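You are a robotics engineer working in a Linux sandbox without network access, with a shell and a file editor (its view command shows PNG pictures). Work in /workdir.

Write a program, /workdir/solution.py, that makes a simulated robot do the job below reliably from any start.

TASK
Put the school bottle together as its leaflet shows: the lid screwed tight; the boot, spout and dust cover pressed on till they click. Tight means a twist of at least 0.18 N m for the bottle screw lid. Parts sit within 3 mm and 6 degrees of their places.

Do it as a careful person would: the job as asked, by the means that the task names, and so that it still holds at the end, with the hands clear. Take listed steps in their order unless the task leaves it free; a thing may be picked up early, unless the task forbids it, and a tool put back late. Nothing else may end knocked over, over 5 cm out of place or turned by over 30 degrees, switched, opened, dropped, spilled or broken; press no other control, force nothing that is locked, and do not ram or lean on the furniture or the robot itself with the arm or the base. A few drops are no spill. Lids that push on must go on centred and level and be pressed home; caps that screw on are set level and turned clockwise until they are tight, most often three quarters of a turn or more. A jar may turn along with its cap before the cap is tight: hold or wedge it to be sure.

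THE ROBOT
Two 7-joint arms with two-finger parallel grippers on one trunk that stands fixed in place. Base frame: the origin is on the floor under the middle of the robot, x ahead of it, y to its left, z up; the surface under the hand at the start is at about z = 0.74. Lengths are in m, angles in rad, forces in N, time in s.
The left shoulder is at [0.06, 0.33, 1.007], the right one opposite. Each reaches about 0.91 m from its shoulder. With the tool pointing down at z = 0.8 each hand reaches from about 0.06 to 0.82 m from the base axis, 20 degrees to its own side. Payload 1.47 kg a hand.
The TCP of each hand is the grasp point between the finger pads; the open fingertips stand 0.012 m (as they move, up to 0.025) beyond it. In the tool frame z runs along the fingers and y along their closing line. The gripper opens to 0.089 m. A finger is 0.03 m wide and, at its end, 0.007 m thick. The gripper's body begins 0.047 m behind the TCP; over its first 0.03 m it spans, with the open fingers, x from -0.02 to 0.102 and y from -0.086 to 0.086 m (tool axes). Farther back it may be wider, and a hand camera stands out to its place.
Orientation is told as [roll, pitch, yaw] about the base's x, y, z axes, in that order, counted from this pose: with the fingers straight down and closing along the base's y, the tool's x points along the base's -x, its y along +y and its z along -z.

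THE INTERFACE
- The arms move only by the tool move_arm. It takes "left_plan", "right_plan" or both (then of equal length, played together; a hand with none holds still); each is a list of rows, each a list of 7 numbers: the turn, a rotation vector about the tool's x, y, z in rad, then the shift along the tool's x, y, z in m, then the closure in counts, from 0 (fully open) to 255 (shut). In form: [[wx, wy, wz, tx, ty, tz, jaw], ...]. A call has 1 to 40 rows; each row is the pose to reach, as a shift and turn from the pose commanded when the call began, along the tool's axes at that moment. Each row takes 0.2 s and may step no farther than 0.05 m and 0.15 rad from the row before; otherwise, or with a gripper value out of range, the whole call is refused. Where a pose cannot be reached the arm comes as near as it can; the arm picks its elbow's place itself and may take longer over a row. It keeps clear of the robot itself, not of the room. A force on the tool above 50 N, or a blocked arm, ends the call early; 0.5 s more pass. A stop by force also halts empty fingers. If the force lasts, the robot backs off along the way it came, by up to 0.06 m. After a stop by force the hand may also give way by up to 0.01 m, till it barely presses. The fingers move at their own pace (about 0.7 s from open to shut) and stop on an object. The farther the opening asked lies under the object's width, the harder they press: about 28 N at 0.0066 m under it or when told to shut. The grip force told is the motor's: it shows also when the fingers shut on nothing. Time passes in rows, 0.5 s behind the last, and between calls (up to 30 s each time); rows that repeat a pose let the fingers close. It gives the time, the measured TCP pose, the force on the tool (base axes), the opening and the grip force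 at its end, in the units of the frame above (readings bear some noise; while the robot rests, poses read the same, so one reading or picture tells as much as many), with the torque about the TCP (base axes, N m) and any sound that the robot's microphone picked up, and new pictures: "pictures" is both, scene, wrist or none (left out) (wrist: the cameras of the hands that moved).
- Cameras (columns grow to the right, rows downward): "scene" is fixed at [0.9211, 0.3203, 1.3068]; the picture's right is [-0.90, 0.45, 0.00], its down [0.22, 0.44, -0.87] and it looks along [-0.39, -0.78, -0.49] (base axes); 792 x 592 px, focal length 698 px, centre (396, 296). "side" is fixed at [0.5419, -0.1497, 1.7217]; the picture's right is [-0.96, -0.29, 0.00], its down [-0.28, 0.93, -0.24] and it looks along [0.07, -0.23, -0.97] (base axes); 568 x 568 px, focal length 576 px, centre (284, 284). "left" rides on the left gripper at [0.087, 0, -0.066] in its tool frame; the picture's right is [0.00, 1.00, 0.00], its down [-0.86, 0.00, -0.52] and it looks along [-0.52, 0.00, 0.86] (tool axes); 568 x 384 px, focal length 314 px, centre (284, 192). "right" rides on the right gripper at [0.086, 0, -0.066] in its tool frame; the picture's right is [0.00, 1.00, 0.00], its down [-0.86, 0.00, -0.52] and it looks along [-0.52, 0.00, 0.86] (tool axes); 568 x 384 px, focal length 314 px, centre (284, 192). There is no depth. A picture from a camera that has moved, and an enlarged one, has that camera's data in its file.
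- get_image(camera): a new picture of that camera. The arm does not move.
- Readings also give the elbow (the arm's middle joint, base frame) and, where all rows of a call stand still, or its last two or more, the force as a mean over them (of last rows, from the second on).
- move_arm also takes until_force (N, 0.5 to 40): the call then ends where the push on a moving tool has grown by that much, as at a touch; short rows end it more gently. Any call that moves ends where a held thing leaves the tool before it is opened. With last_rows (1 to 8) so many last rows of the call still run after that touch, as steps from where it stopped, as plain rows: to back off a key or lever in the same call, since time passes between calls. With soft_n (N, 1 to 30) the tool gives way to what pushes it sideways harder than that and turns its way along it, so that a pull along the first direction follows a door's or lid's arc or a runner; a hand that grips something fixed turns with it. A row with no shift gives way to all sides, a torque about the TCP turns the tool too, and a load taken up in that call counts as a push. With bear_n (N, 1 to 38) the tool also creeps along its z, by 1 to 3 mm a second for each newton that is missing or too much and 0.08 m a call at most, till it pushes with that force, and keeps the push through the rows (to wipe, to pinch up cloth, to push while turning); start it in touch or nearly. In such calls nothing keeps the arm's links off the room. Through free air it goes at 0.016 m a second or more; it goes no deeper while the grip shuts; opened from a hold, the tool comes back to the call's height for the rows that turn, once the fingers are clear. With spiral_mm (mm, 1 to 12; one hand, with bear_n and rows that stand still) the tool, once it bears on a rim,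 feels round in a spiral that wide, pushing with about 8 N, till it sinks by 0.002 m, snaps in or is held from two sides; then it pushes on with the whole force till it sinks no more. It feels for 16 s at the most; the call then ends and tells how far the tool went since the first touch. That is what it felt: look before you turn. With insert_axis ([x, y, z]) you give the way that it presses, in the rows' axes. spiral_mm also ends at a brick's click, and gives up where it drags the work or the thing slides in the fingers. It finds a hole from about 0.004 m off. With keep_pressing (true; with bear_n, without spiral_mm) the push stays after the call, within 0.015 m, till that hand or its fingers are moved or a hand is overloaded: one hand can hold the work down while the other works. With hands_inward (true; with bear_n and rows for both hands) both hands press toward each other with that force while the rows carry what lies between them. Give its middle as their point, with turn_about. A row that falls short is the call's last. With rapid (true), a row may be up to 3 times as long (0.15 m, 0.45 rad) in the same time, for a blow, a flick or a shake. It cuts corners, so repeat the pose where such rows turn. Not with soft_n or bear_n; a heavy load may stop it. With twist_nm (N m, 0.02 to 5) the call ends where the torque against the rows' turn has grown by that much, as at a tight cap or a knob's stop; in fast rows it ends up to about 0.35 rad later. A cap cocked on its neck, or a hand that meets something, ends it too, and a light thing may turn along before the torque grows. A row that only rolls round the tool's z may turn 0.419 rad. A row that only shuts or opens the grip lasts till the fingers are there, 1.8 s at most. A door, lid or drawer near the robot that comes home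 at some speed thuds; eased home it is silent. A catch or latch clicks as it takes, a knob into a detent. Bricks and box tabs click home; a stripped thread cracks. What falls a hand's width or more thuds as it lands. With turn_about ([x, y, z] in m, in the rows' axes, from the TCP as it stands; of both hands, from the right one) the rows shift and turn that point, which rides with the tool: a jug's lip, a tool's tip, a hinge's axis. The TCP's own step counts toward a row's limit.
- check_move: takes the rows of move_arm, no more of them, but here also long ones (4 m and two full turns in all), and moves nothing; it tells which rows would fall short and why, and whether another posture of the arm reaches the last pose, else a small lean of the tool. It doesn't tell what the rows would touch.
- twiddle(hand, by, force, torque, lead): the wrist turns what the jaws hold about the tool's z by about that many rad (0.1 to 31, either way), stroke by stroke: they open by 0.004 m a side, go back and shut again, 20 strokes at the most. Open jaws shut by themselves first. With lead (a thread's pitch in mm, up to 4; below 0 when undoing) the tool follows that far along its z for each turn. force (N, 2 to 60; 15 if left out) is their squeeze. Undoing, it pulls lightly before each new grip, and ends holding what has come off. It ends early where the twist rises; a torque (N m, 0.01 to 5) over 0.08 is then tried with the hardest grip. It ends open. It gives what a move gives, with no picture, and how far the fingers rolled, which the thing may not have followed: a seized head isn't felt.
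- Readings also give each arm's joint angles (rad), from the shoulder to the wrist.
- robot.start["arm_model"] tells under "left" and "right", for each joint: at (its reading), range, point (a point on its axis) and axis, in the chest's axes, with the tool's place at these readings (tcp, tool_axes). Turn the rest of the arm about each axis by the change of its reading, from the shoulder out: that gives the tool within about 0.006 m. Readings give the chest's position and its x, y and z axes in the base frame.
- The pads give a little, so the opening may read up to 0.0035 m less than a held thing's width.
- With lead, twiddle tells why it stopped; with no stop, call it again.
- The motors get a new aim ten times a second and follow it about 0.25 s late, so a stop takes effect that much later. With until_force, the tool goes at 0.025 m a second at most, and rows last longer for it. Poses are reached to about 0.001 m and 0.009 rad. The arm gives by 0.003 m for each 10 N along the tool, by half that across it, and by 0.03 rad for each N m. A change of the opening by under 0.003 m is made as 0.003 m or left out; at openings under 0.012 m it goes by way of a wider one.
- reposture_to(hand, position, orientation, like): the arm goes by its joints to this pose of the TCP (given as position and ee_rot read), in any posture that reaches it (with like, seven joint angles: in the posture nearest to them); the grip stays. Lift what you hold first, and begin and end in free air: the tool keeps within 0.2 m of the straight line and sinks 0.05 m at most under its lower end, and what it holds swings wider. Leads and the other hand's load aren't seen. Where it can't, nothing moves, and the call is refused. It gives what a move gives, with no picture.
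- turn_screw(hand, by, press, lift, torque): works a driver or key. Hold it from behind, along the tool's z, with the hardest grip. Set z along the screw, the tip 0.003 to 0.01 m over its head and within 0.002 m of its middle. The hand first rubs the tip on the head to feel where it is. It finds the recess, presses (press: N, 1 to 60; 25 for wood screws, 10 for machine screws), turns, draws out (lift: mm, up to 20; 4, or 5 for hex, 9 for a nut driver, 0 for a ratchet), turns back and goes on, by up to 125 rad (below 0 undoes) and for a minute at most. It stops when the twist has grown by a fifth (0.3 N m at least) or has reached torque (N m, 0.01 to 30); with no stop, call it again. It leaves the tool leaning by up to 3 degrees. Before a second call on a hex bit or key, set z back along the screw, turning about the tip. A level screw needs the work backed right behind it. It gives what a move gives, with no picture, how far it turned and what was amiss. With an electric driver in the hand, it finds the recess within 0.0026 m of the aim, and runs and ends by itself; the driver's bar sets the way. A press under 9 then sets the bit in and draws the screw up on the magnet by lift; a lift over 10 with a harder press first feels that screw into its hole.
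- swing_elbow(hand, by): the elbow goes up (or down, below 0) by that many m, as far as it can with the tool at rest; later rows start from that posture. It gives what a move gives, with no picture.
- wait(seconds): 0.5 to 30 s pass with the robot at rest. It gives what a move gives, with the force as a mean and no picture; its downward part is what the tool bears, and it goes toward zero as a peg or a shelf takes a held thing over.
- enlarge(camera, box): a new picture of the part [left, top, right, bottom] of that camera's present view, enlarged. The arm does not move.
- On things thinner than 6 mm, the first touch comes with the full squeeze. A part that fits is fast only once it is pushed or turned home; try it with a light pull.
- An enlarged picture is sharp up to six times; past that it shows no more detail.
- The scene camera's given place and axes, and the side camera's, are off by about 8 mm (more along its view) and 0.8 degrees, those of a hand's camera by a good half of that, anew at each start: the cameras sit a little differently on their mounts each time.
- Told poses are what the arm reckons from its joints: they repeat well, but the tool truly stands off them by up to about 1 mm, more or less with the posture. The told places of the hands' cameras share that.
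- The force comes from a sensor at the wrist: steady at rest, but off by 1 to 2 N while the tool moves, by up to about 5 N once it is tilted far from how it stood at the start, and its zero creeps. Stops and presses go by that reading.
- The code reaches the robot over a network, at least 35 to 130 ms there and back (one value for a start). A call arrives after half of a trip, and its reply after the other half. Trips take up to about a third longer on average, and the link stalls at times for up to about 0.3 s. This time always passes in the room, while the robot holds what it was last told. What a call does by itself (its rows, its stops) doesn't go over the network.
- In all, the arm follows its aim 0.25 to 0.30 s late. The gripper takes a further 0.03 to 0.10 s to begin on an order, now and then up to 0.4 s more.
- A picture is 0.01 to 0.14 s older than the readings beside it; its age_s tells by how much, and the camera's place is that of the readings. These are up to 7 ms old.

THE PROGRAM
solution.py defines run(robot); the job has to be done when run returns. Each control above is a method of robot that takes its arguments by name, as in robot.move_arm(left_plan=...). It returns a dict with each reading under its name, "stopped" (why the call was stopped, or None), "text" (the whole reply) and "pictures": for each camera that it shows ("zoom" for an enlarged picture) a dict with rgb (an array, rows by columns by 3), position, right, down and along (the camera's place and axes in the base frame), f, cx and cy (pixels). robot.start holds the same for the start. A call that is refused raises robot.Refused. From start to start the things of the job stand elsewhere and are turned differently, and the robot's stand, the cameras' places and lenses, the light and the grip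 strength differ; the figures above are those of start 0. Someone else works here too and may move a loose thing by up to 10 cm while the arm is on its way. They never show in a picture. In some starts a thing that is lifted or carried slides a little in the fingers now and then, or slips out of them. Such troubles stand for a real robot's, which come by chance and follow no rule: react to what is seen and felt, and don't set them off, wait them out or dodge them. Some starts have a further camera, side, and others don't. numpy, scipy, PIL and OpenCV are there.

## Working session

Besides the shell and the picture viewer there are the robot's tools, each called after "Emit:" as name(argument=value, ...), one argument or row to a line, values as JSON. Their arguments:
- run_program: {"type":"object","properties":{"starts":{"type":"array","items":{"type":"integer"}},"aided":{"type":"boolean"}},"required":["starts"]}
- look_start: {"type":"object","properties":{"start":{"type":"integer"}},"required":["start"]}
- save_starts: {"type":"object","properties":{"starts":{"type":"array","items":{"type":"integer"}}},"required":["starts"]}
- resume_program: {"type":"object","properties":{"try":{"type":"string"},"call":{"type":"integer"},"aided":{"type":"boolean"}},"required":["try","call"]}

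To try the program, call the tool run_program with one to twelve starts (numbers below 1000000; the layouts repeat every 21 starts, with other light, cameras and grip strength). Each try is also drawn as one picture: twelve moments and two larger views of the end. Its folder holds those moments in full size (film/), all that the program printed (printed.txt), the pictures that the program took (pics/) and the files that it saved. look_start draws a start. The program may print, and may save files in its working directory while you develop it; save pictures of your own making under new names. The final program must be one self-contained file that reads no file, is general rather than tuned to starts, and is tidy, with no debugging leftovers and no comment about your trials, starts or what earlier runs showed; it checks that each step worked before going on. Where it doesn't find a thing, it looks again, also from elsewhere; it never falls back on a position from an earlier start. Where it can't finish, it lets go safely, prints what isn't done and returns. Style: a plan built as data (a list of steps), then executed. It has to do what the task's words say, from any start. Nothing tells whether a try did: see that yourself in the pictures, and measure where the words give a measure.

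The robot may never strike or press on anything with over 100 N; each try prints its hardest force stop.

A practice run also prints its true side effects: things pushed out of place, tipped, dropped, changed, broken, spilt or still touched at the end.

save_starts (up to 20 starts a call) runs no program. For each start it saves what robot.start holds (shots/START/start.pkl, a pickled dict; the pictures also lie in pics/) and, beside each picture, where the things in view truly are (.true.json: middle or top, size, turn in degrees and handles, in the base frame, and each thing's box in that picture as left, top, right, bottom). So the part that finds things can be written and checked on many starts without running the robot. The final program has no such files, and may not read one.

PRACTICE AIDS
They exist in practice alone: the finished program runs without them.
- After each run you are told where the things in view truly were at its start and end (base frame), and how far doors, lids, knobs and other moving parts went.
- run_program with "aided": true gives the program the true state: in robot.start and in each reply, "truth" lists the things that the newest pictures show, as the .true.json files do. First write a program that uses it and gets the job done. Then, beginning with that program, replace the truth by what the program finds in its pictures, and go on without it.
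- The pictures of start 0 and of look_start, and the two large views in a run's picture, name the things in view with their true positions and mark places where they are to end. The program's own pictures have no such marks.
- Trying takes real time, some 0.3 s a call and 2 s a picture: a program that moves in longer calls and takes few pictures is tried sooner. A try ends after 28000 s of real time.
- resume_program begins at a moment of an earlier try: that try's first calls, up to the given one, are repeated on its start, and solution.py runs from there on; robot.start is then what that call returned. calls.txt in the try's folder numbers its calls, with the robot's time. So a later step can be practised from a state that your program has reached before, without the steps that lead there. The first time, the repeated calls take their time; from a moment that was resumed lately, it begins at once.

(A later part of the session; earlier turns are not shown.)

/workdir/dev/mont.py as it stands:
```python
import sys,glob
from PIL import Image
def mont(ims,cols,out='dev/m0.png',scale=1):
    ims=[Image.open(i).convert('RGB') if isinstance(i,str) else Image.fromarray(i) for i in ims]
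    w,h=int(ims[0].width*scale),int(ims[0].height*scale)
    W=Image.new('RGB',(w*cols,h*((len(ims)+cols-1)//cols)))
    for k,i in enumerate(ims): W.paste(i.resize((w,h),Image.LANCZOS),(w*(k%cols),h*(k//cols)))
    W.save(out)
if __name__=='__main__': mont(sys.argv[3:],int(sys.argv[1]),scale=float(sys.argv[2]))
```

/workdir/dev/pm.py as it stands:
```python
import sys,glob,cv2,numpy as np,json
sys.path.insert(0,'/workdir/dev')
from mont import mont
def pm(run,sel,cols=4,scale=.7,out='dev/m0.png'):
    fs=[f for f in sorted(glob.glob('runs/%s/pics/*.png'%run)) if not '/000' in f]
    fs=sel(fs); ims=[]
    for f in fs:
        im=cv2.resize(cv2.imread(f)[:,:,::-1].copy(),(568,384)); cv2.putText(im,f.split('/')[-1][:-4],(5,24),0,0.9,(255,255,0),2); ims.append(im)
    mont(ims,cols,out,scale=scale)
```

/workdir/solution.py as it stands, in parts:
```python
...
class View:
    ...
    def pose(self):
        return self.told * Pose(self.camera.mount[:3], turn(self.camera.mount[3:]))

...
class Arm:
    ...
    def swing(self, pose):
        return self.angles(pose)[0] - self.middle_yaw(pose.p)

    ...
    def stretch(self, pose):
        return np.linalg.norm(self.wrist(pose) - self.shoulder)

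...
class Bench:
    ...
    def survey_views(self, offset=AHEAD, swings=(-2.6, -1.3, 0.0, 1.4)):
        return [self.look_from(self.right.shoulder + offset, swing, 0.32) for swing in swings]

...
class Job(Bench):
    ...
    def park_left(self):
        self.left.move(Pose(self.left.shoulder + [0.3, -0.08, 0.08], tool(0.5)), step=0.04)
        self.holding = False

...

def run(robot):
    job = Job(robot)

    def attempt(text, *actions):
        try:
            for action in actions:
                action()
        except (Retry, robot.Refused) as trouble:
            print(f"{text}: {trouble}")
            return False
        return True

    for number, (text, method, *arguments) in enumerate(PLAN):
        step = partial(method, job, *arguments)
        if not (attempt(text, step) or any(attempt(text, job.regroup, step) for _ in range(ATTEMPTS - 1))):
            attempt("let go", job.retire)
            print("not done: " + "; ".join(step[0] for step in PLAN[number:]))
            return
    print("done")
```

Emit:
run_program(
  starts=[60033,60031,60018,60020,60023,60024,60028,60030,60032,60035,60037,60040],
)

```text
start 60033: the program ran to its end; ended at 1124 s after 594 calls; force stops 0; side effects: none; picture: runs/081_start60033/film.png
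truly, at the start (base frame, m): bottle boot middle [0.666, -0.389, 0.755], turned -139.0 degrees; grip band middle [0.663, -0.521, 0.751], turned -57.0 degrees; carry loop middle [0.437, -0.446, 0.744], turned -137.0 degrees; fruit basket insert middle [0.779, -0.366, 0.771], turned -6.0 degrees; school bottle middle [0.889, -0.255, 0.813], turned -131.0 degrees; bottle screw lid middle [0.557, -0.488, 0.755], turned -127.0 degrees; drinking spout middle [0.542, -0.272, 0.752], turned -168.0 degrees; dust cover middle [0.686, -0.285, 0.757], turned -115.0 degrees; green felt marker middle [0.302, -0.588, 0.748], turned -41.0 degrees; pink felt marker middle [0.338, -0.624, 0.748], turned -48.0 degrees; red felt marker middle [0.383, -0.668, 0.748], turned -43.0 degrees; blue felt marker middle [0.419, -0.705, 0.748], turned -49.0 degrees; yellow marker cap middle [0.238, -0.691, 0.759], turned -45.0 degrees; purple marker cap middle [0.194, -0.648, 0.759], turned -45.0 degrees; pink marker cap middle [0.198, -0.731, 0.759], turned -45.0 degrees; red marker cap middle [0.154, -0.687, 0.759], turned -45.0 degrees
truly, at the end (base frame, m): bottle boot middle [0.641, -0.181, 0.755], turned -158.0 degrees; grip band middle [0.641, -0.181, 0.825], turned -64.0 degrees; carry loop middle [0.634, -0.191, 0.873], turned -122.0 degrees; fruit basket insert middle [0.641, -0.182, 0.862], turned 8.0 degrees; school bottle middle [0.641, -0.181, 0.818], turned -71.0 degrees; bottle screw lid middle [0.641, -0.181, 0.895], turned -85.0 degrees; drinking spout middle [0.641, -0.181, 0.914], turned -78.0 degrees; dust cover middle [0.641, -0.181, 0.914], turned -111.0 degrees; green felt marker middle [0.302, -0.588, 0.748], turned -41.0 degrees; packed supply bin middle [0.673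, 0.43, 0.906], turned -51.0 degrees; pink felt marker middle [0.338, -0.624, 0.748], turned -48.0 degrees; red felt marker middle [0.383, -0.668, 0.748], turned -43.0 degrees; backpack middle [0.632, 0.379, 0.796], turned 135.0 degrees
slide the grip band down the bottle: the grip band has slipped out of the fingers
slide the grip band down the bottle: the grip band has slipped out of the fingers
done

start 60031: the program ran to its end; ended at 1089 s after 610 calls; force stops 0; side effects: none; picture: runs/081_start60031/film.png
truly, at the start (base frame, m): bottle boot middle [0.627, -0.39, 0.755], turned -149.0 degrees; grip band middle [0.525, -0.532, 0.751], turned -40.0 degrees; carry loop middle [0.496, -0.372, 0.744], turned -129.0 degrees; fruit basket insert middle [0.679, -0.339, 0.771], turned -39.0 degrees; school bottle middle [0.817, -0.241, 0.813], turned -101.0 degrees; bottle screw lid middle [0.56, -0.444, 0.755], turned -155.0 degrees; drinking spout middle [0.741, -0.313, 0.752], turned -139.0 degrees; dust cover middle [0.589, -0.252, 0.757], turned -148.0 degrees; green felt marker middle [0.302, -0.588, 0.748], turned -41.0 degrees; pink felt marker middle [0.338, -0.624, 0.748], turned -48.0 degrees; red felt marker middle [0.383, -0.668, 0.748], turned -43.0 degrees; blue felt marker middle [0.419, -0.705, 0.748], turned -49.0 degrees; purple marker cap middle [0.194, -0.648, 0.759], turned -45.0 degrees; yellow marker cap middle [0.238, -0.691, 0.759], turned -45.0 degrees
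truly, at the end (base frame, m): bottle boot middle [0.386, -0.419, 0.755], turned 92.0 degrees; grip band middle [0.385, -0.419, 0.825], turned -29.0 degrees; carry loop middle [0.375, -0.424, 0.873], turned -156.0 degrees; fruit basket insert middle [0.387, -0.42, 0.862], turned -19.0 degrees; school bottle middle [0.386, -0.419, 0.817], turned -25.0 degrees; bottle screw lid middle [0.386, -0.419, 0.895], turned -158.0 degrees; drinking spout middle [0.386, -0.419, 0.913], turned -75.0 degrees; dust cover middle [0.386, -0.419, 0.914], turned 158.0 degrees; green felt marker middle [0.302, -0.588, 0.748], turned -41.0 degrees; packed supply bin middle [0.673, 0.43, 0.906], turned -51.0 degrees; pink felt marker middle [0.338, -0.624, 0.748], turned -48.0 degrees; red felt marker middle [0.383, -0.668, 0.748], turned -43.0 degrees; backpack middle [0.632, 0.379, 0.796], turned 135.0 degrees
stand the boot on the clear spot: the boot has slipped out of the fingers
set the lid on the neck: the lid has slipped out of the fingers
set the dust cover over the spout: the dust cover has slipped out of the fingers
done

start 60018: the program ran to its end; ended at 728 s after 443 calls; force stops 0; side effects: none; picture: runs/081_start60018/film.png
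truly, at the start (base frame, m): bottle boot middle [0.628, -0.436, 0.755], turned -120.0 degrees; grip band middle [0.656, -0.562, 0.751], turned -36.0 degrees; carry loop middle [0.463, -0.378, 0.744], turned -85.0 degrees; fruit basket insert middle [0.731, -0.411, 0.771], turned -61.0 degrees; school bottle middle [0.835, -0.219, 0.813], turned -171.0 degrees; bottle screw lid middle [0.542, -0.491, 0.755], turned -123.0 degrees; drinking spout middle [0.631, -0.238, 0.752], turned -135.0 degrees; dust cover middle [0.677, -0.321, 0.757], turned -164.0 degrees; green felt marker middle [0.302, -0.588, 0.748], turned -41.0 degrees; pink felt marker middle [0.338, -0.624, 0.748], turned -48.0 degrees; red felt marker middle [0.383, -0.668, 0.748], turned -43.0 degrees; blue felt marker middle [0.419, -0.705, 0.748], turned -49.0 degrees; purple marker cap middle [0.194, -0.648, 0.759], turned -45.0 degrees; yellow marker cap middle [0.238, -0.691, 0.759], turned -45.0 degrees
truly, at the end (base frame, m): bottle boot middle [0.538, -0.29, 0.755], turned -116.0 degrees; grip band middle [0.538, -0.29, 0.825], turned -8.0 degrees; carry loop middle [0.529, -0.297, 0.873], turned -141.0 degrees; fruit basket insert middle [0.538, -0.289, 0.862], turned -3.0 degrees; school bottle middle [0.538, -0.29, 0.818], turned -130.0 degrees; bottle screw lid middle [0.538, -0.29, 0.895], turned -35.0 degrees; drinking spout middle [0.538, -0.29, 0.914], turned -95.0 degrees; dust cover middle [0.538, -0.29, 0.914], turned -158.0 degrees; green felt marker middle [0.302, -0.588, 0.748], turned -41.0 degrees; packed supply bin middle [0.673, 0.43, 0.906], turned -51.0 degrees; pink felt marker middle [0.338, -0.624, 0.748], turned -48.0 degrees; red felt marker middle [0.383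, -0.668, 0.748], turned -43.0 degrees; backpack middle [0.632, 0.379, 0.796], turned 135.0 degrees
done

start 60020: the program ran to its end; ended at 587 s after 251 calls; force stops 0; side effects: none; picture: runs/081_start60020/film.png
truly, at the start (base frame, m): bottle boot middle [0.613, -0.411, 0.755], turned -118.0 degrees; grip band middle [0.542, -0.485, 0.751], turned -13.0 degrees; carry loop middle [0.429, -0.412, 0.744], turned -95.0 degrees; fruit basket insert middle [0.735, -0.311, 0.771], turned -58.0 degrees; school bottle middle [0.694, -0.155, 0.813], turned -113.0 degrees; bottle screw lid middle [0.672, -0.486, 0.755], turned -118.0 degrees; drinking spout middle [0.652, -0.296, 0.752], turned -119.0 degrees; dust cover middle [0.558, -0.291, 0.757], turned -133.0 degrees; green felt marker middle [0.302, -0.588, 0.748], turned -41.0 degrees; pink felt marker middle [0.338, -0.624, 0.748], turned -48.0 degrees; red felt marker middle [0.383, -0.668, 0.748], turned -43.0 degrees; blue felt marker middle [0.419, -0.705, 0.748], turned -49.0 degrees; yellow marker cap middle [0.238, -0.691, 0.759], turned -45.0 degrees; purple marker cap middle [0.194, -0.648, 0.759], turned -45.0 degrees; pink marker cap middle [0.198, -0.731, 0.759], turned -45.0 degrees; school bottle leaflet middle [0.786, -0.687, 0.873], turned -129.0 degrees
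truly, at the end (base frame, m): bottle boot middle [0.61, -0.18, 0.755], turned 27.0 degrees; grip band middle [0.542, -0.485, 0.751], turned -13.0 degrees; carry loop middle [0.429, -0.412, 0.744], turned -95.0 degrees; fruit basket insert middle [0.735, -0.311, 0.771], turned -58.0 degrees; school bottle middle [0.694, -0.155, 0.813], turned -113.0 degrees; bottle screw lid middle [0.672, -0.486, 0.755], turned -118.0 degrees; drinking spout middle [0.652, -0.296, 0.752], turned -119.0 degrees; dust cover middle [0.558, -0.291, 0.757], turned -133.0 degrees; green felt marker middle [0.302, -0.588, 0.748], turned -41.0 degrees; packed supply bin middle [0.673, 0.43, 0.906], turned -51.0 degrees; pink felt marker middle [0.338, -0.624, 0.748], turned -48.0 degrees; red felt marker middle [0.383, -0.668, 0.748], turned -43.0 degrees; backpack middle [0.632, 0.379, 0.796], turned 135.0 degrees
check the camera against the boot: the boot is not where it was
check the camera against the boot: the views of the boot do not agree
check the camera against the boot: the boot is not where it was
check the camera against the boot: the views of the boot do not agree
check the camera against the boot: the boot is not where it was
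check the camera against the boot: the boot is not where it was
check the camera against the boot: the boot is not where it was
check the camera against the boot: the boot is not where it was
not done: check the camera against the boot; set the bottle in the boot; press the bottle into the boot; slide the grip band down the bottle; lay the carry loop round the neck; hang the fruit basket in the mouth; set the lid on the neck; hold the bottle and screw the lid tight; let go of the bottle; set the spout on the lid; press the spout home; set the dust cover over the spout; press the dust cover home; take the hands clear

start 60023: the program ran to its end; ended at 760 s after 468 calls; force stops 0; side effects: none; picture: runs/081_start60023/film.png
truly, at the start (base frame, m): bottle boot middle [0.619, -0.41, 0.755], turned -120.0 degrees; grip band middle [0.687, -0.478, 0.751], turned -34.0 degrees; carry loop middle [0.441, -0.411, 0.744], turned -95.0 degrees; fruit basket insert middle [0.711, -0.332, 0.771], turned -63.0 degrees; school bottle middle [0.696, -0.173, 0.813], turned -152.0 degrees; bottle screw lid middle [0.515, -0.493, 0.755], turned -108.0 degrees; drinking spout middle [0.791, -0.259, 0.752], turned -121.0 degrees; dust cover middle [0.538, -0.3, 0.757], turned -123.0 degrees; green felt marker middle [0.302, -0.588, 0.748], turned -41.0 degrees; pink felt marker middle [0.338, -0.624, 0.748], turned -48.0 degrees; red felt marker middle [0.383, -0.668, 0.748], turned -43.0 degrees; blue felt marker middle [0.419, -0.705, 0.748], turned -49.0 degrees; purple marker cap middle [0.194, -0.648, 0.759], turned -45.0 degrees; yellow marker cap middle [0.238, -0.691, 0.759], turned -45.0 degrees
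truly, at the end (base frame, m): bottle boot middle [0.611, -0.209, 0.755], turned 29.0 degrees; grip band middle [0.611, -0.209, 0.825], turned -11.0 degrees; carry loop middle [0.602, -0.217, 0.873], turned -135.0 degrees; fruit basket insert middle [0.611, -0.21, 0.862], turned -25.0 degrees; school bottle middle [0.611, -0.209, 0.818], turned 166.0 degrees; bottle screw lid middle [0.611, -0.209, 0.895], turned -9.0 degrees; drinking spout middle [0.611, -0.209, 0.914], turned -115.0 degrees; dust cover middle [0.611, -0.209, 0.914], turned -54.0 degrees; green felt marker middle [0.302, -0.588, 0.748], turned -41.0 degrees; pink felt marker middle [0.338, -0.624, 0.748], turned -48.0 degrees; red felt marker middle [0.383, -0.668, 0.748], turned -43.0 degrees; backpack middle [0.632, 0.379, 0.796], turned 135.0 degrees
done

start 60024: the program ran to its end; ended at 90 s after 73 calls; force stops 0; side effects: none; picture: runs/081_start60024/film.png
truly, at the start (base frame, m): bottle boot middle [0.667, -0.358, 0.755], turned -107.0 degrees; grip band middle [0.63, -0.483, 0.751], turned -71.0 degrees; carry loop middle [0.492, -0.337, 0.744], turned -100.0 degrees; fruit basket insert middle [0.769, -0.287, 0.771], turned -43.0 degrees; school bottle middle [0.725, -0.18, 0.813], turned -165.0 degrees; bottle screw lid middle [0.543, -0.447, 0.755], turned -127.0 degrees; drinking spout middle [0.567, -0.256, 0.752], turned -126.0 degrees; dust cover middle [0.604, -0.309, 0.757], turned -136.0 degrees; green felt marker middle [0.302, -0.588, 0.748], turned -41.0 degrees; pink felt marker middle [0.338, -0.624, 0.748], turned -48.0 degrees
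truly, at the end (base frame, m): bottle boot middle [0.667, -0.358, 0.755], turned -107.0 degrees; grip band middle [0.63, -0.483, 0.751], turned -71.0 degrees; carry loop middle [0.492, -0.337, 0.744], turned -100.0 degrees; fruit basket insert middle [0.769, -0.287, 0.771], turned -43.0 degrees; school bottle middle [0.725, -0.18, 0.813], turned -165.0 degrees; bottle screw lid middle [0.543, -0.447, 0.755], turned -127.0 degrees; drinking spout middle [0.567, -0.256, 0.752], turned -126.0 degrees; dust cover middle [0.604, -0.309, 0.757], turned -136.0 degrees; green felt marker middle [0.302, -0.588, 0.748], turned -41.0 degrees; packed supply bin middle [0.673, 0.43, 0.906], turned -51.0 degrees; pink felt marker middle [0.338, -0.624, 0.748], turned -48.0 degrees; red felt marker middle [0.383, -0.668, 0.748], turned -43.0 degrees; backpack middle [0.632, 0.379, 0.796], turned 135.0 degrees
find the parts and a clear spot: the right arm fell short
find the parts and a clear spot: the right arm fell short
find the parts and a clear spot: the right arm fell short
find the parts and a clear spot: the right arm fell short
find the parts and a clear spot: the right arm fell short
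find the parts and a clear spot: the right arm fell short
find the parts and a clear spot: the right arm fell short
find the parts and a clear spot: the right arm fell short
not done: find the parts and a clear spot; feel the height of the table; stand the boot on the clear spot; check the camera against the boot; set the bottle in the boot; press the bottle into the boot; slide the grip band down the bottle; lay the carry loop round the neck; hang the fruit basket in the mouth; set the lid on the neck; hold the bottle and screw the lid tight; let go of the bottle; set the spout on the lid; press the spout home; set the dust cover over the spout; press the dust cover home; take the hands clear

start 60028: the program ran to its end; ended at 852 s after 524 calls; force stops 0; side effects: none; picture: runs/081_start60028/film.png
truly, at the start (base frame, m): bottle boot middle [0.662, -0.361, 0.755], turned -124.0 degrees; grip band middle [0.633, -0.599, 0.751], turned -69.0 degrees; carry loop middle [0.515, -0.474, 0.744], turned -111.0 degrees; fruit basket insert middle [0.803, -0.316, 0.771], turned -30.0 degrees; school bottle middle [0.68, -0.173, 0.813], turned -109.0 degrees; bottle screw lid middle [0.582, -0.405, 0.755], turned -150.0 degrees; drinking spout middle [0.748, -0.245, 0.752], turned -132.0 degrees; dust cover middle [0.545, -0.309, 0.757], turned -98.0 degrees; green felt marker middle [0.302, -0.588, 0.748], turned -41.0 degrees; pink felt marker middle [0.338, -0.624, 0.748], turned -48.0 degrees; red felt marker middle [0.383, -0.668, 0.748], turned -43.0 degrees; blue felt marker middle [0.419, -0.705, 0.748], turned -49.0 degrees
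truly, at the end (base frame, m): bottle boot middle [0.417, -0.406, 0.755], turned -145.0 degrees; grip band middle [0.418, -0.405, 0.825], turned -42.0 degrees; carry loop middle [0.406, -0.407, 0.873], turned -173.0 degrees; fruit basket insert middle [0.417, -0.406, 0.862], turned 27.0 degrees; school bottle middle [0.417, -0.406, 0.818], turned -110.0 degrees; bottle screw lid middle [0.417, -0.406, 0.895], turned 103.0 degrees; drinking spout middle [0.417, -0.406, 0.914], turned -89.0 degrees; dust cover middle [0.417, -0.406, 0.914], turned -109.0 degrees; green felt marker middle [0.302, -0.588, 0.748], turned -41.0 degrees; packed supply bin middle [0.673, 0.43, 0.906], turned -51.0 degrees; pink felt marker middle [0.338, -0.624, 0.748], turned -48.0 degrees; red felt marker middle [0.383, -0.668, 0.748], turned -43.0 degrees; backpack middle [0.632, 0.379, 0.796], turned 135.0 degrees
set the bottle in the boot: the lid is not where it was
done

start 60030: the program ran to its end; ended at 730 s after 464 calls; force stops 0; side effects: none; picture: runs/081_start60030/film.png
truly, at the start (base frame, m): bottle boot middle [0.679, -0.376, 0.755], turned -123.0 degrees; grip band middle [0.538, -0.553, 0.751], turned -37.0 degrees; carry loop middle [0.457, -0.41, 0.744], turned -130.0 degrees; fruit basket insert middle [0.773, -0.446, 0.771], turned -54.0 degrees; school bottle middle [0.819, -0.223, 0.813], turned -110.0 degrees; bottle screw lid middle [0.642, -0.464, 0.755], turned -153.0 degrees; drinking spout middle [0.557, -0.22, 0.752], turned -148.0 degrees; dust cover middle [0.507, -0.347, 0.757], turned -163.0 degrees; green felt marker middle [0.302, -0.588, 0.748], turned -41.0 degrees; pink felt marker middle [0.338, -0.624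, 0.748], turned -48.0 degrees; purple marker cap middle [0.194, -0.648, 0.759], turned -45.0 degrees; red felt marker middle [0.383, -0.668, 0.748], turned -43.0 degrees; yellow marker cap middle [0.238, -0.691, 0.759], turned -45.0 degrees; red marker cap middle [0.154, -0.687, 0.759], turned -45.0 degrees; blue felt marker middle [0.419, -0.705, 0.748], turned -49.0 degrees; pink marker cap middle [0.198, -0.731, 0.759], turned -45.0 degrees
truly, at the end (base frame, m): bottle boot middle [0.64, -0.179, 0.755], turned -173.0 degrees; grip band middle [0.64, -0.178, 0.825], turned 2.0 degrees; carry loop middle [0.632, -0.188, 0.873], turned -138.0 degrees; fruit basket insert middle [0.64, -0.178, 0.862], turned 36.0 degrees; school bottle middle [0.64, -0.179, 0.818], turned -73.0 degrees; bottle screw lid middle [0.64, -0.179, 0.895], turned -70.0 degrees; drinking spout middle [0.64, -0.179, 0.914], turned -47.0 degrees; dust cover middle [0.64, -0.179, 0.914], turned -141.0 degrees; green felt marker middle [0.302, -0.588, 0.748], turned -41.0 degrees; packed supply bin middle [0.673, 0.43, 0.906], turned -51.0 degrees; pink felt marker middle [0.338, -0.624, 0.748], turned -48.0 degrees; red felt marker middle [0.383, -0.668, 0.748], turned -43.0 degrees; backpack middle [0.632, 0.379, 0.796], turned 135.0 degrees
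done

start 60032: the program ran to its end; ended at 735 s after 452 calls; force stops 0; side effects: none; picture: runs/081_start60032/film.png
truly, at the start (base frame, m): bottle boot middle [0.677, -0.373, 0.755], turned -162.0 degrees; grip band middle [0.555, -0.524, 0.751], turned -65.0 degrees; carry loop middle [0.442, -0.43, 0.744], turned -93.0 degrees; fruit basket insert middle [0.807, -0.309, 0.771], turned -69.0 degrees; school bottle middle [0.754, -0.197, 0.813], turned -143.0 degrees; bottle screw lid middle [0.579, -0.435, 0.755], turned -140.0 degrees; drinking spout middle [0.616, -0.311, 0.752], turned -128.0 degrees; dust cover middle [0.523, -0.309, 0.757], turned -155.0 degrees; green felt marker middle [0.302, -0.588, 0.748], turned -41.0 degrees; pink felt marker middle [0.338, -0.624, 0.748], turned -48.0 degrees; red felt marker middle [0.383, -0.668, 0.748], turned -43.0 degrees; blue felt marker middle [0.419, -0.705, 0.748], turned -49.0 degrees; yellow marker cap middle [0.238, -0.691, 0.759], turned -45.0 degrees; purple marker cap middle [0.194, -0.648, 0.759], turned -45.0 degrees; pink marker cap middle [0.198, -0.731, 0.759], turned -45.0 degrees; red marker cap middle [0.154, -0.687, 0.759], turned -45.0 degrees
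truly, at the end (base frame, m): bottle boot middle [0.639, -0.185, 0.755], turned 134.0 degrees; grip band middle [0.639, -0.185, 0.825], turned -29.0 degrees; carry loop middle [0.631, -0.194, 0.873], turned -134.0 degrees; fruit basket insert middle [0.639, -0.186, 0.862], turned 3.0 degrees; school bottle middle [0.639, -0.185, 0.818], turned -55.0 degrees; bottle screw lid middle [0.639, -0.185, 0.895], turned -51.0 degrees; drinking spout middle [0.639, -0.185, 0.914], turned 4.0 degrees; dust cover middle [0.639, -0.185, 0.914], turned -146.0 degrees; green felt marker middle [0.302, -0.588, 0.748], turned -41.0 degrees; packed supply bin middle [0.673, 0.43, 0.906], turned -51.0 degrees; pink felt marker middle [0.338, -0.624, 0.748], turned -48.0 degrees; red felt marker middle [0.383, -0.668, 0.748], turned -43.0 degrees; backpack middle [0.632, 0.379, 0.796], turned 135.0 degrees
done

start 60035: the program ran to its end; ended at 742 s after 446 calls; force stops 0; side effects: none; picture: runs/081_start60035/film.png
truly, at the start (base frame, m): bottle boot middle [0.698, -0.412, 0.755], turned -135.0 degrees; grip band middle [0.583, -0.552, 0.751], turned -54.0 degrees; carry loop middle [0.475, -0.366, 0.744], turned -89.0 degrees; fruit basket insert middle [0.798, -0.33, 0.771], turned -29.0 degrees; school bottle middle [0.749, -0.154, 0.813], turned -124.0 degrees; bottle screw lid middle [0.551, -0.466, 0.755], turned -171.0 degrees; drinking spout middle [0.595, -0.234, 0.752], turned -104.0 degrees; dust cover middle [0.678, -0.314, 0.757], turned -122.0 degrees; green felt marker middle [0.302, -0.588, 0.748], turned -41.0 degrees; pink felt marker middle [0.338, -0.624, 0.748], turned -48.0 degrees; red felt marker middle [0.383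, -0.668, 0.748], turned -43.0 degrees; blue felt marker middle [0.419, -0.705, 0.748], turned -49.0 degrees; yellow marker cap middle [0.238, -0.691, 0.759], turned -45.0 degrees; purple marker cap middle [0.194, -0.648, 0.759], turned -45.0 degrees; pink marker cap middle [0.198, -0.731, 0.759], turned -45.0 degrees; red marker cap middle [0.154, -0.687, 0.759], turned -45.0 degrees
truly, at the end (base frame, m): bottle boot middle [0.376, -0.424, 0.755], turned 175.0 degrees; grip band middle [0.376, -0.425, 0.825], turned -42.0 degrees; carry loop middle [0.366, -0.431, 0.873], turned -145.0 degrees; fruit basket insert middle [0.376, -0.425, 0.862], turned 57.0 degrees; school bottle middle [0.376, -0.424, 0.818], turned -148.0 degrees; bottle screw lid middle [0.376, -0.424, 0.895], turned -164.0 degrees; drinking spout middle [0.376, -0.424, 0.914], turned -45.0 degrees; dust cover middle [0.376, -0.424, 0.914], turned -141.0 degrees; green felt marker middle [0.302, -0.588, 0.748], turned -41.0 degrees; packed supply bin middle [0.673, 0.43, 0.906], turned -51.0 degrees; pink felt marker middle [0.338, -0.624, 0.748], turned -48.0 degrees; red felt marker middle [0.383, -0.668, 0.748], turned -43.0 degrees; backpack middle [0.632, 0.379, 0.796], turned 135.0 degrees
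done

start 60037: the program ran to its end; ended at 818 s after 487 calls; force stops 0; side effects: none; picture: runs/081_start60037/film.png
truly, at the start (base frame, m): bottle boot middle [0.655, -0.43, 0.755], turned -163.0 degrees; grip band middle [0.579, -0.575, 0.751], turned -56.0 degrees; carry loop middle [0.439, -0.394, 0.744], turned -119.0 degrees; fruit basket insert middle [0.694, -0.32, 0.771], turned -39.0 degrees; school bottle middle [0.801, -0.331, 0.813], turned -113.0 degrees; bottle screw lid middle [0.563, -0.462, 0.755], turned -146.0 degrees; drinking spout middle [0.627, -0.216, 0.752], turned -132.0 degrees; dust cover middle [0.508, -0.321, 0.757], turned -131.0 degrees; green felt marker middle [0.302, -0.588, 0.748], turned -41.0 degrees; pink felt marker middle [0.338, -0.624, 0.748], turned -48.0 degrees; red felt marker middle [0.383, -0.668, 0.748], turned -43.0 degrees; blue felt marker middle [0.419, -0.705, 0.748], turned -49.0 degrees; yellow marker cap middle [0.238, -0.691, 0.759], turned -45.0 degrees; purple marker cap middle [0.194, -0.648, 0.759], turned -45.0 degrees
truly, at the end (base frame, m): bottle boot middle [0.361, -0.433, 0.755], turned -135.0 degrees; grip band middle [0.362, -0.434, 0.825], turned -74.0 degrees; carry loop middle [0.351, -0.438, 0.873], turned -152.0 degrees; fruit basket insert middle [0.361, -0.433, 0.862], turned -69.0 degrees; school bottle middle [0.362, -0.433, 0.818], turned 114.0 degrees; bottle screw lid middle [0.362, -0.433, 0.895], turned 126.0 degrees; drinking spout middle [0.362, -0.433, 0.914], turned -100.0 degrees; dust cover middle [0.362, -0.433, 0.914], turned -157.0 degrees; green felt marker middle [0.302, -0.588, 0.748], turned -41.0 degrees; packed supply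 bin middle [0.673, 0.43, 0.906], turned -51.0 degrees; pink felt marker middle [0.338, -0.624, 0.748], turned -48.0 degrees; red felt marker middle [0.383, -0.668, 0.748], turned -43.0 degrees; backpack middle [0.632, 0.379, 0.796], turned 135.0 degrees
slide the grip band down the bottle: the grip band is not where it was
done

start 60040: the program ran to its end; ended at 993 s after 569 calls; force stops 0; side effects: none; picture: runs/081_start60040/film.png
truly, at the start (base frame, m): bottle boot middle [0.612, -0.397, 0.755], turned -155.0 degrees; grip band middle [0.632, -0.585, 0.751], turned -23.0 degrees; carry loop middle [0.499, -0.346, 0.744], turned -120.0 degrees; fruit basket insert middle [0.724, -0.258, 0.771], turned -24.0 degrees; school bottle middle [0.754, -0.162, 0.813], turned -118.0 degrees; bottle screw lid middle [0.501, -0.486, 0.755], turned -133.0 degrees; drinking spout middle [0.556, -0.273, 0.752], turned -118.0 degrees; dust cover middle [0.684, -0.346, 0.757], turned -113.0 degrees; green felt marker middle [0.302, -0.588, 0.748], turned -41.0 degrees; pink felt marker middle [0.338, -0.624, 0.748], turned -48.0 degrees; red felt marker middle [0.382, -0.669, 0.748], turned -43.0 degrees; blue felt marker middle [0.419, -0.705, 0.748], turned -49.0 degrees; marker stand middle [0.265, -0.838, 0.762], turned -135.0 degrees
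truly, at the end (base frame, m): bottle boot middle [0.391, -0.418, 0.755], turned -171.0 degrees; grip band middle [0.391, -0.418, 0.825], turned -15.0 degrees; carry loop middle [0.379, -0.422, 0.873], turned -160.0 degrees; fruit basket insert middle [0.39, -0.418, 0.862], turned 13.0 degrees; school bottle middle [0.391, -0.418, 0.818], turned -157.0 degrees; bottle screw lid middle [0.391, -0.418, 0.895], turned -114.0 degrees; drinking spout middle [0.391, -0.418, 0.914], turned -82.0 degrees; dust cover middle [0.391, -0.418, 0.914], turned -10.0 degrees; green felt marker middle [0.302, -0.588, 0.748], turned -41.0 degrees; packed supply bin middle [0.673, 0.43, 0.906], turned -51.0 degrees; pink felt marker middle [0.338, -0.624, 0.748], turned -48.0 degrees; red felt marker middle [0.382, -0.669, 0.748], turned -43.0 degrees; backpack middle [0.632, 0.379, 0.796], turned 135.0 degrees
set the dust cover over the spout: the dust cover has slipped out of the fingers
done
```

```bash
cd /workdir; cp solution.py dev/final_081.py; cat src/40_arm.py; cat runs/081_start60024/calls.txt | head -40 | tr '\n' ';'; ls runs/081_start60024/pics | grep png | tr '\n' ' '
```

```text
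# ---------------------------------------------------------------- the arms

DOWN = np.diag([-1.0, 1.0, -1.0])
WIDEST = 0.0889     # opening of the gripper
STRETCH = 0.628     # farthest that the wrist is asked to go from the shoulder
SWING = 2.7         # farthest that the last joint is asked to turn from its middle


class Retry(Exception):
    """An attempt went wrong in a way that beginning the step again can mend."""


def tool(yaw, pitch=0.0):
    """Fingers down, or leaning by `pitch` toward the heading `yaw`; the camera is on the other side."""
    return turn(yaw * UP) @ turn([0, -pitch, 0]) @ DOWN


def fingertip(opening):
    """How far the linkage holds the fingertips beyond the TCP."""
    return np.sqrt(0.055 ** 2 - (0.0355 - (WIDEST - opening) / 2) ** 2) - 0.030


def fingers(opening):
    half, tip = opening / 2, fingertip(opening)
    return [Box((-0.016, 0.016), (side * half, side * (half + thick)), z) for side in (-1, 1)
            for thick, z in ((0.008, (tip - 0.012, tip)), (0.016, (-0.06, tip - 0.012)))]


def hand(opening):
    knuckle = 0.055 + 0.35 * opening
    return fingers(opening) + [Box((-0.02, 0.02), (-knuckle, knuckle), (-0.09, -0.035)),
                               Box((-0.034, 0.034), (-0.052, 0.052), (-0.16, -0.06)),
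                               Box((-0.057, -0.03), (-0.019, 0.019), (-0.12, -0.08)),
                               Box((0.07, 0.11), (-0.017, 0.017), (-0.1, -0.058)),
                               Box((0.03, 0.08), (-0.015, 0.015), (-0.125, -0.085)),
                               Box((-0.052, 0.052), (-0.052, 0.052), (-0.29, -0.16))]


@lru_cache
def hand_corners(opening):
    corners = [box.surface(1) for box in hand(opening)]
    return np.vstack(corners[:4]), np.vstack(corners[4:])


def headroom(pose, opening, level=0.0):
    """How far the hand can sink till it is too near the table. There is none if it leans too much."""
    tips, body = (pose.apply(corners)[:, 2].min() - level for corners in hand_corners(opening))
    return min(tips - MM, body - 0.008) if pose.lean >= np.pi - 1.21 else -1


class Arm:
    def __init__(self, robot, side, sounds):
        self.robot, self.side, self.sounds = robot, side, sounds
        self.opening, self.held = WIDEST, None
        self.shoulder = np.add(robot.start["chest position"], robot.start["arm_model"][side]["point"][1])
        self.read(robot.start)
        self.aim = self.pose
        self.rest = Pose(self.shoulder + [0.33, -0.05, 0.08], tool(0))

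    def read(self, reply):
        def reading(name):
            return np.array(reply[f"{self.side}_{name}"], float)

        self.pose = Pose(reading("position"), Rotation.from_euler("xyz", reading("ee_rot")).as_matrix() @ DOWN)
        self.width, self.squeeze = float(reading("gripper_width")), float(reading("gripper_force"))
        self.force, self.moment, self.joints = reading("wrist_force"), reading("moment"), reading("joint angles")
        self.stopped = reply.get("stopped")
        self.lost_touch = "left the tool" in str(self.stopped)
        self.sounds += re.findall("snap|pop", str(reply.get("heard")))

    def middle_yaw(self, point):
        return bearing(point - self.shoulder) + np.pi

    def angles(self, pose):
        """The yaw, unwrapped as the last joint turns, and the lean as a turn in the yawed frame."""
        lean, middle = turn_between(-UP, pose.axis), self.middle_yaw(pose.p)
        yaw = middle + wrap(bearing(-(lean.T @ pose.R)[:, 0]) - middle)
        return np.r_[yaw, turn(-yaw * UP) @ turn_vector(lean)]

    def swing(self, pose):
        return self.angles(pose)[0] - self.middle_yaw(pose.p)

    def wrist(self, pose):
        flange = pose.p - 0.247 * pose.axis
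        return flange + 0.076 * turn_between(-UP, pose.axis) @ unit(flat(self.shoulder - flange))

    def stretch(self, pose):
        return np.linalg.norm(self.wrist(pose) - self.shoulder)

    def reaches(self, pose):
        return 0.22 < self.stretch(pose) < STRETCH and abs(self.swing(pose)) < SWING

    def drawn_in(self, pose):
        """The pose, brought toward the shoulder as far as the arm needs."""
        for _ in range(100):
            if self.stretch(pose) < STRETCH:
                break
            pose = pose + 0.005 * unit(flat(self.shoulder - pose.p))
        return pose

    def line(self, start, end, step=0.03):
        a, b = self.angles(start), self.angles(end)
        count = int(np.ceil(max(np.linalg.norm(end.p - start.p) / step, np.linalg.norm(b - a) / 0.12, 1)))
        return [Pose(p, turn(angles[0] * UP) @ turn(angles[1:]) @ DOWN)
                for p, angles in zip(np.linspace(start.p, end.p, count + 1), np.linspace(a, b, count + 1))][1:]

    def play(self, poses, loaded=False, **options):
        """One call of move_arm through the poses. Under load they are aims, which the tool stands off."""
        origin, jaw = self.aim if loaded else self.pose, np.clip(255 * (1 - self.opening / WIDEST), 0, 255)
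        rows = [np.r_[turn_vector(origin.R.T @ pose.R), origin.local(pose.p), jaw].tolist() for pose in poses]
        self.read(self.robot.move_arm(**{self.side + "_plan": rows}, **options))
        self.aim = self.pose if self.stopped else poses[-1]

    def follow(self, poses, **options):
        """Go through the poses; False if the move was stopped on the way."""
        while poses:
            count = next((k for k, pose in enumerate(poses)
                          if k == 36 or np.linalg.norm(turn_vector(self.pose.R.T @ pose.R)) > 1.9), len(poses))
            now, poses = poses[:count], poses[count:]
            self.play(now, **options)
            lost_touch = self.lost_touch
            if lost_touch:
                self.play([self.pose] * 3)
            if self.held and self.squeeze < 3:
                raise Retry(f"the {self.held.name} has slipped out of the fingers")
            if lost_touch:
                passed = np.argmin([np.linalg.norm(self.pose.p - pose.p) + 0.2 * np.abs(self.pose.R - pose.R).max()
                                    for pose in now])
                poses = now[passed:] + poses
            elif self.stopped:
                return False
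            elif np.linalg.norm(self.pose.p - now[-1].p) > 0.008:
                raise Retry(f"the {self.side} arm fell short")
        return True

    def move(self, target, step=0.03, **options):
        return self.follow(self.line(self.pose, target, step), **options)

    def settle(self, target, within=0.3 * MM):
        for _ in range(3):
            if np.linalg.norm(self.pose.p - target.p) < within:
                break
            self.play(self.line(self.pose, target, 0.01) + [target])

    def push(self, line, depth):
        """Aim deeper by `depth`, and undo what the load has bent the tool off the upright line through `line`."""
        aim = Pose(self.aim.p + flat(line.p - self.pose.p) - depth * UP,
                   turn(0.7 * turn_vector(line.R @ self.pose.R.T)) @ self.aim.R)
        self.play(self.line(self.aim, aim, 1.2 * MM) + [aim], loaded=True)

    def relax(self):
        """Take the load off where the tool stands."""
        self.play(self.line(self.aim, self.pose, 4 * MM) + [self.pose], loaded=True)

    def reposture(self, pose, like):
        """Go by the joints to a pose, in the posture nearest to `like`; False if the robot finds no way."""
        orientation = Rotation.from_matrix(pose.R @ DOWN).as_euler("xyz")
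        try:
            self.read(self.robot.reposture_to(hand=self.side, position=pose.p.tolist(),
                                              orientation=orientation.tolist(), like=like))
        except self.robot.Refused:
            return False
        self.aim = self.pose
        return True

    def untwist(self):
        """If the arm has wound itself up, rise and take up its first posture: at its rest, or else where it is."""
        first = list(self.robot.start[self.side + "_joint angles"])
        for _ in range(3):
            if np.abs(self.joints[[2, 4]]).max() < 1.2 and self.joints[5] > 0:
                return
            for _ in range(2):
                self.play(self.line(self.pose, self.pose + max(0, self.rest.p[2] - self.pose.p[2]) * UP))
            if not (self.reposture(self.rest, first) or self.reposture(self.pose, first[:6] + [float(self.joints[6])])):
                self.play(self.line(self.pose, self.rest)[:14])
            log("untwisted", self.joints)

    def grip(self, opening):
        self.opening = np.clip(opening, 0, WIDEST)
        self.play([self.pose])


1 2.2 s move_arm;2 4.2 s move_arm;3 5.9 s move_arm;4 6.9 s move_arm;5 7.0 s get_image;6 8.1 s move_arm;7 8.9 s move_arm;8 10.1 s move_arm;9 11.0 s move_arm;10 12.8 s reposture_to;11 15.2 s move_arm;12 17.6 s move_arm;13 18.6 s move_arm;14 18.7 s get_image;15 20.5 s move_arm;16 22.0 s move_arm;17 23.0 s move_arm;18 23.8 s move_arm;19 25.7 s reposture_to;20 27.3 s move_arm;21 29.0 s move_arm;22 30.0 s move_arm;23 30.1 s get_image;24 31.1 s move_arm;25 31.9 s move_arm;26 32.8 s move_arm;27 33.6 s move_arm;28 35.4 s reposture_to;29 37.8 s move_arm;30 40.3 s move_arm;31 41.3 s move_arm;32 41.4 s get_image;33 42.5 s move_arm;34 43.3 s move_arm;35 44.1 s move_arm;36 45.7 s move_arm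;37 48.3 s reposture_to;38 50.6 s move_arm;39 53.1 s move_arm;40 54.1 s move_arm;000_left.png 000_right.png 000_scene.png 000_side.png 006_right.png 017_right.png 028_right.png 039_right.png 050_right.png 060_right.png 071_right.png 082_right.png 
```

View /workdir/runs/081_start60024/film.png

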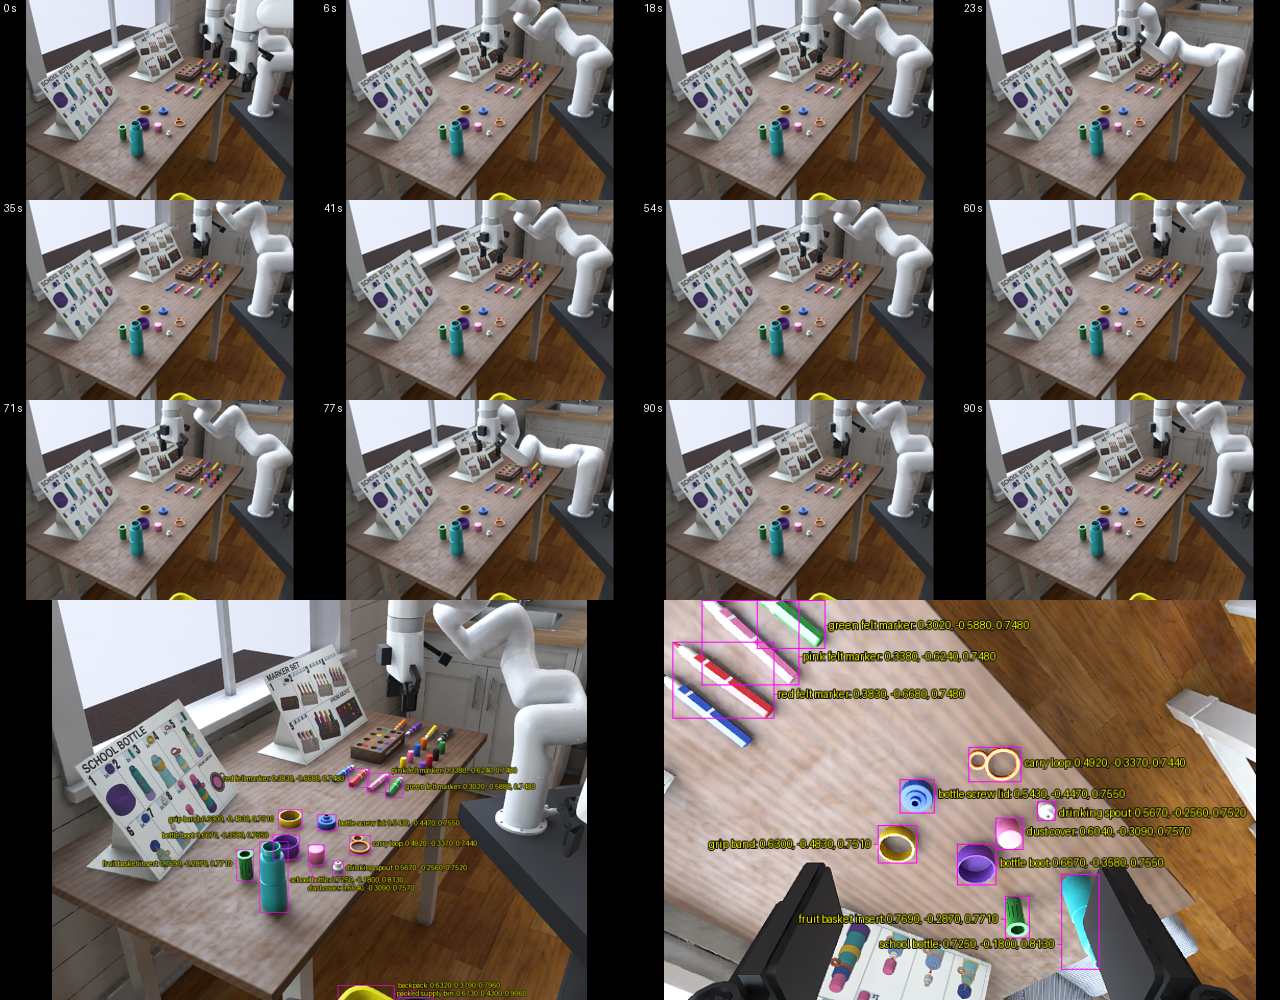

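```bash
cd /workdir; python3 -c "
import sys,os; sys.path.insert(0,'dev')
from pm import pm
pm('081_start60020', lambda fs:fs[:30], 6, .5)
"
```

```text
(no output)
```

View /workdir/dev/m0.png

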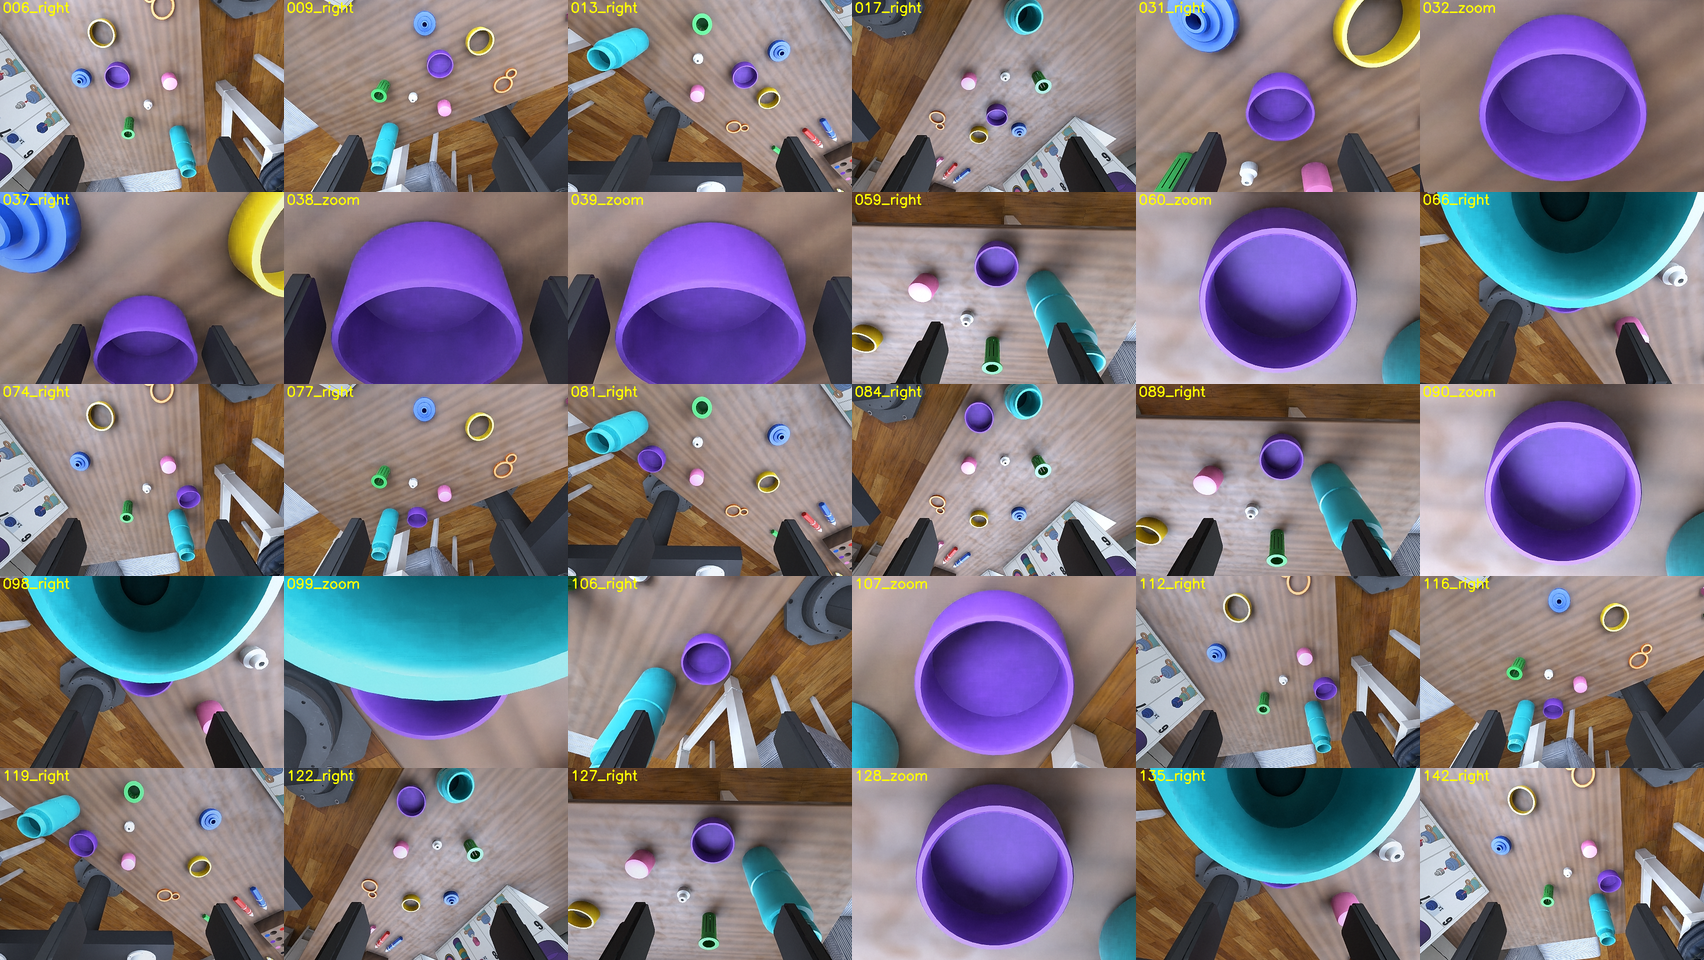

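```bash
cd /workdir; cat dev/build.sh; python3 - <<'E'
s=open('dev/final_081.py').read()
s=s[:s.index('def run(robot):')]+'''
def run(robot):
    job = Job(robot)
    arm = job.right
    np.set_printoptions(precision=3, suppress=True, linewidth=200)
    print("shoulder", arm.shoulder, "chest", robot.start["chest position"], "joints", arm.joints, arm.pose.p)
    print("ranges", robot.start["arm_model"]["right"]["range"])
    plain = arm.read
    def read(reply):
        plain(reply)
        print(arm.pose.p, "swing %.2f stretch %.3f" % (arm.swing(arm.pose), arm.stretch(arm.pose)), arm.joints, reply["right_elbow"], reply["text"].split("time_s")[0][:260].replace("\\n", " "))
    arm.read = read
    job.park_left()
    try:
        job.survey_views()
    except Retry as e:
        print(e)
'''
open('solution.py','w').write(s)
E
```

```text
#!/bin/bash
# build.sh | build.sh final | build.sh RUN CALL [step text]
cd /workdir
if [ "$1" = final ]; then cat src/*.py | grep -vE '^\s*log\(' > solution.py; else cat src/*.py dev/hook.py > solution.py; fi
if [ -n "$2" ]; then python - "$@" >> solution.py <<'F'
import sys,glob,pickle,zlib,base64
s=pickle.load(open(glob.glob('runs/%s*/states.pkl'%sys.argv[1])[0],'rb'))[int(sys.argv[2])]
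if len(sys.argv)>3: s['text']=sys.argv[3]
s['start']['pictures']['right']['rgb']=s['start']['pictures']['right']['rgb']*0
print('\nimport zlib,base64\n_RESUME=_pk.loads(zlib.decompress(base64.b64decode(%r)))'%base64.b64encode(zlib.compress(pickle.dumps(s))))
F
fi
python -c "import ast;ast.parse(open('solution.py').read())" && wc -lc solution.py
```

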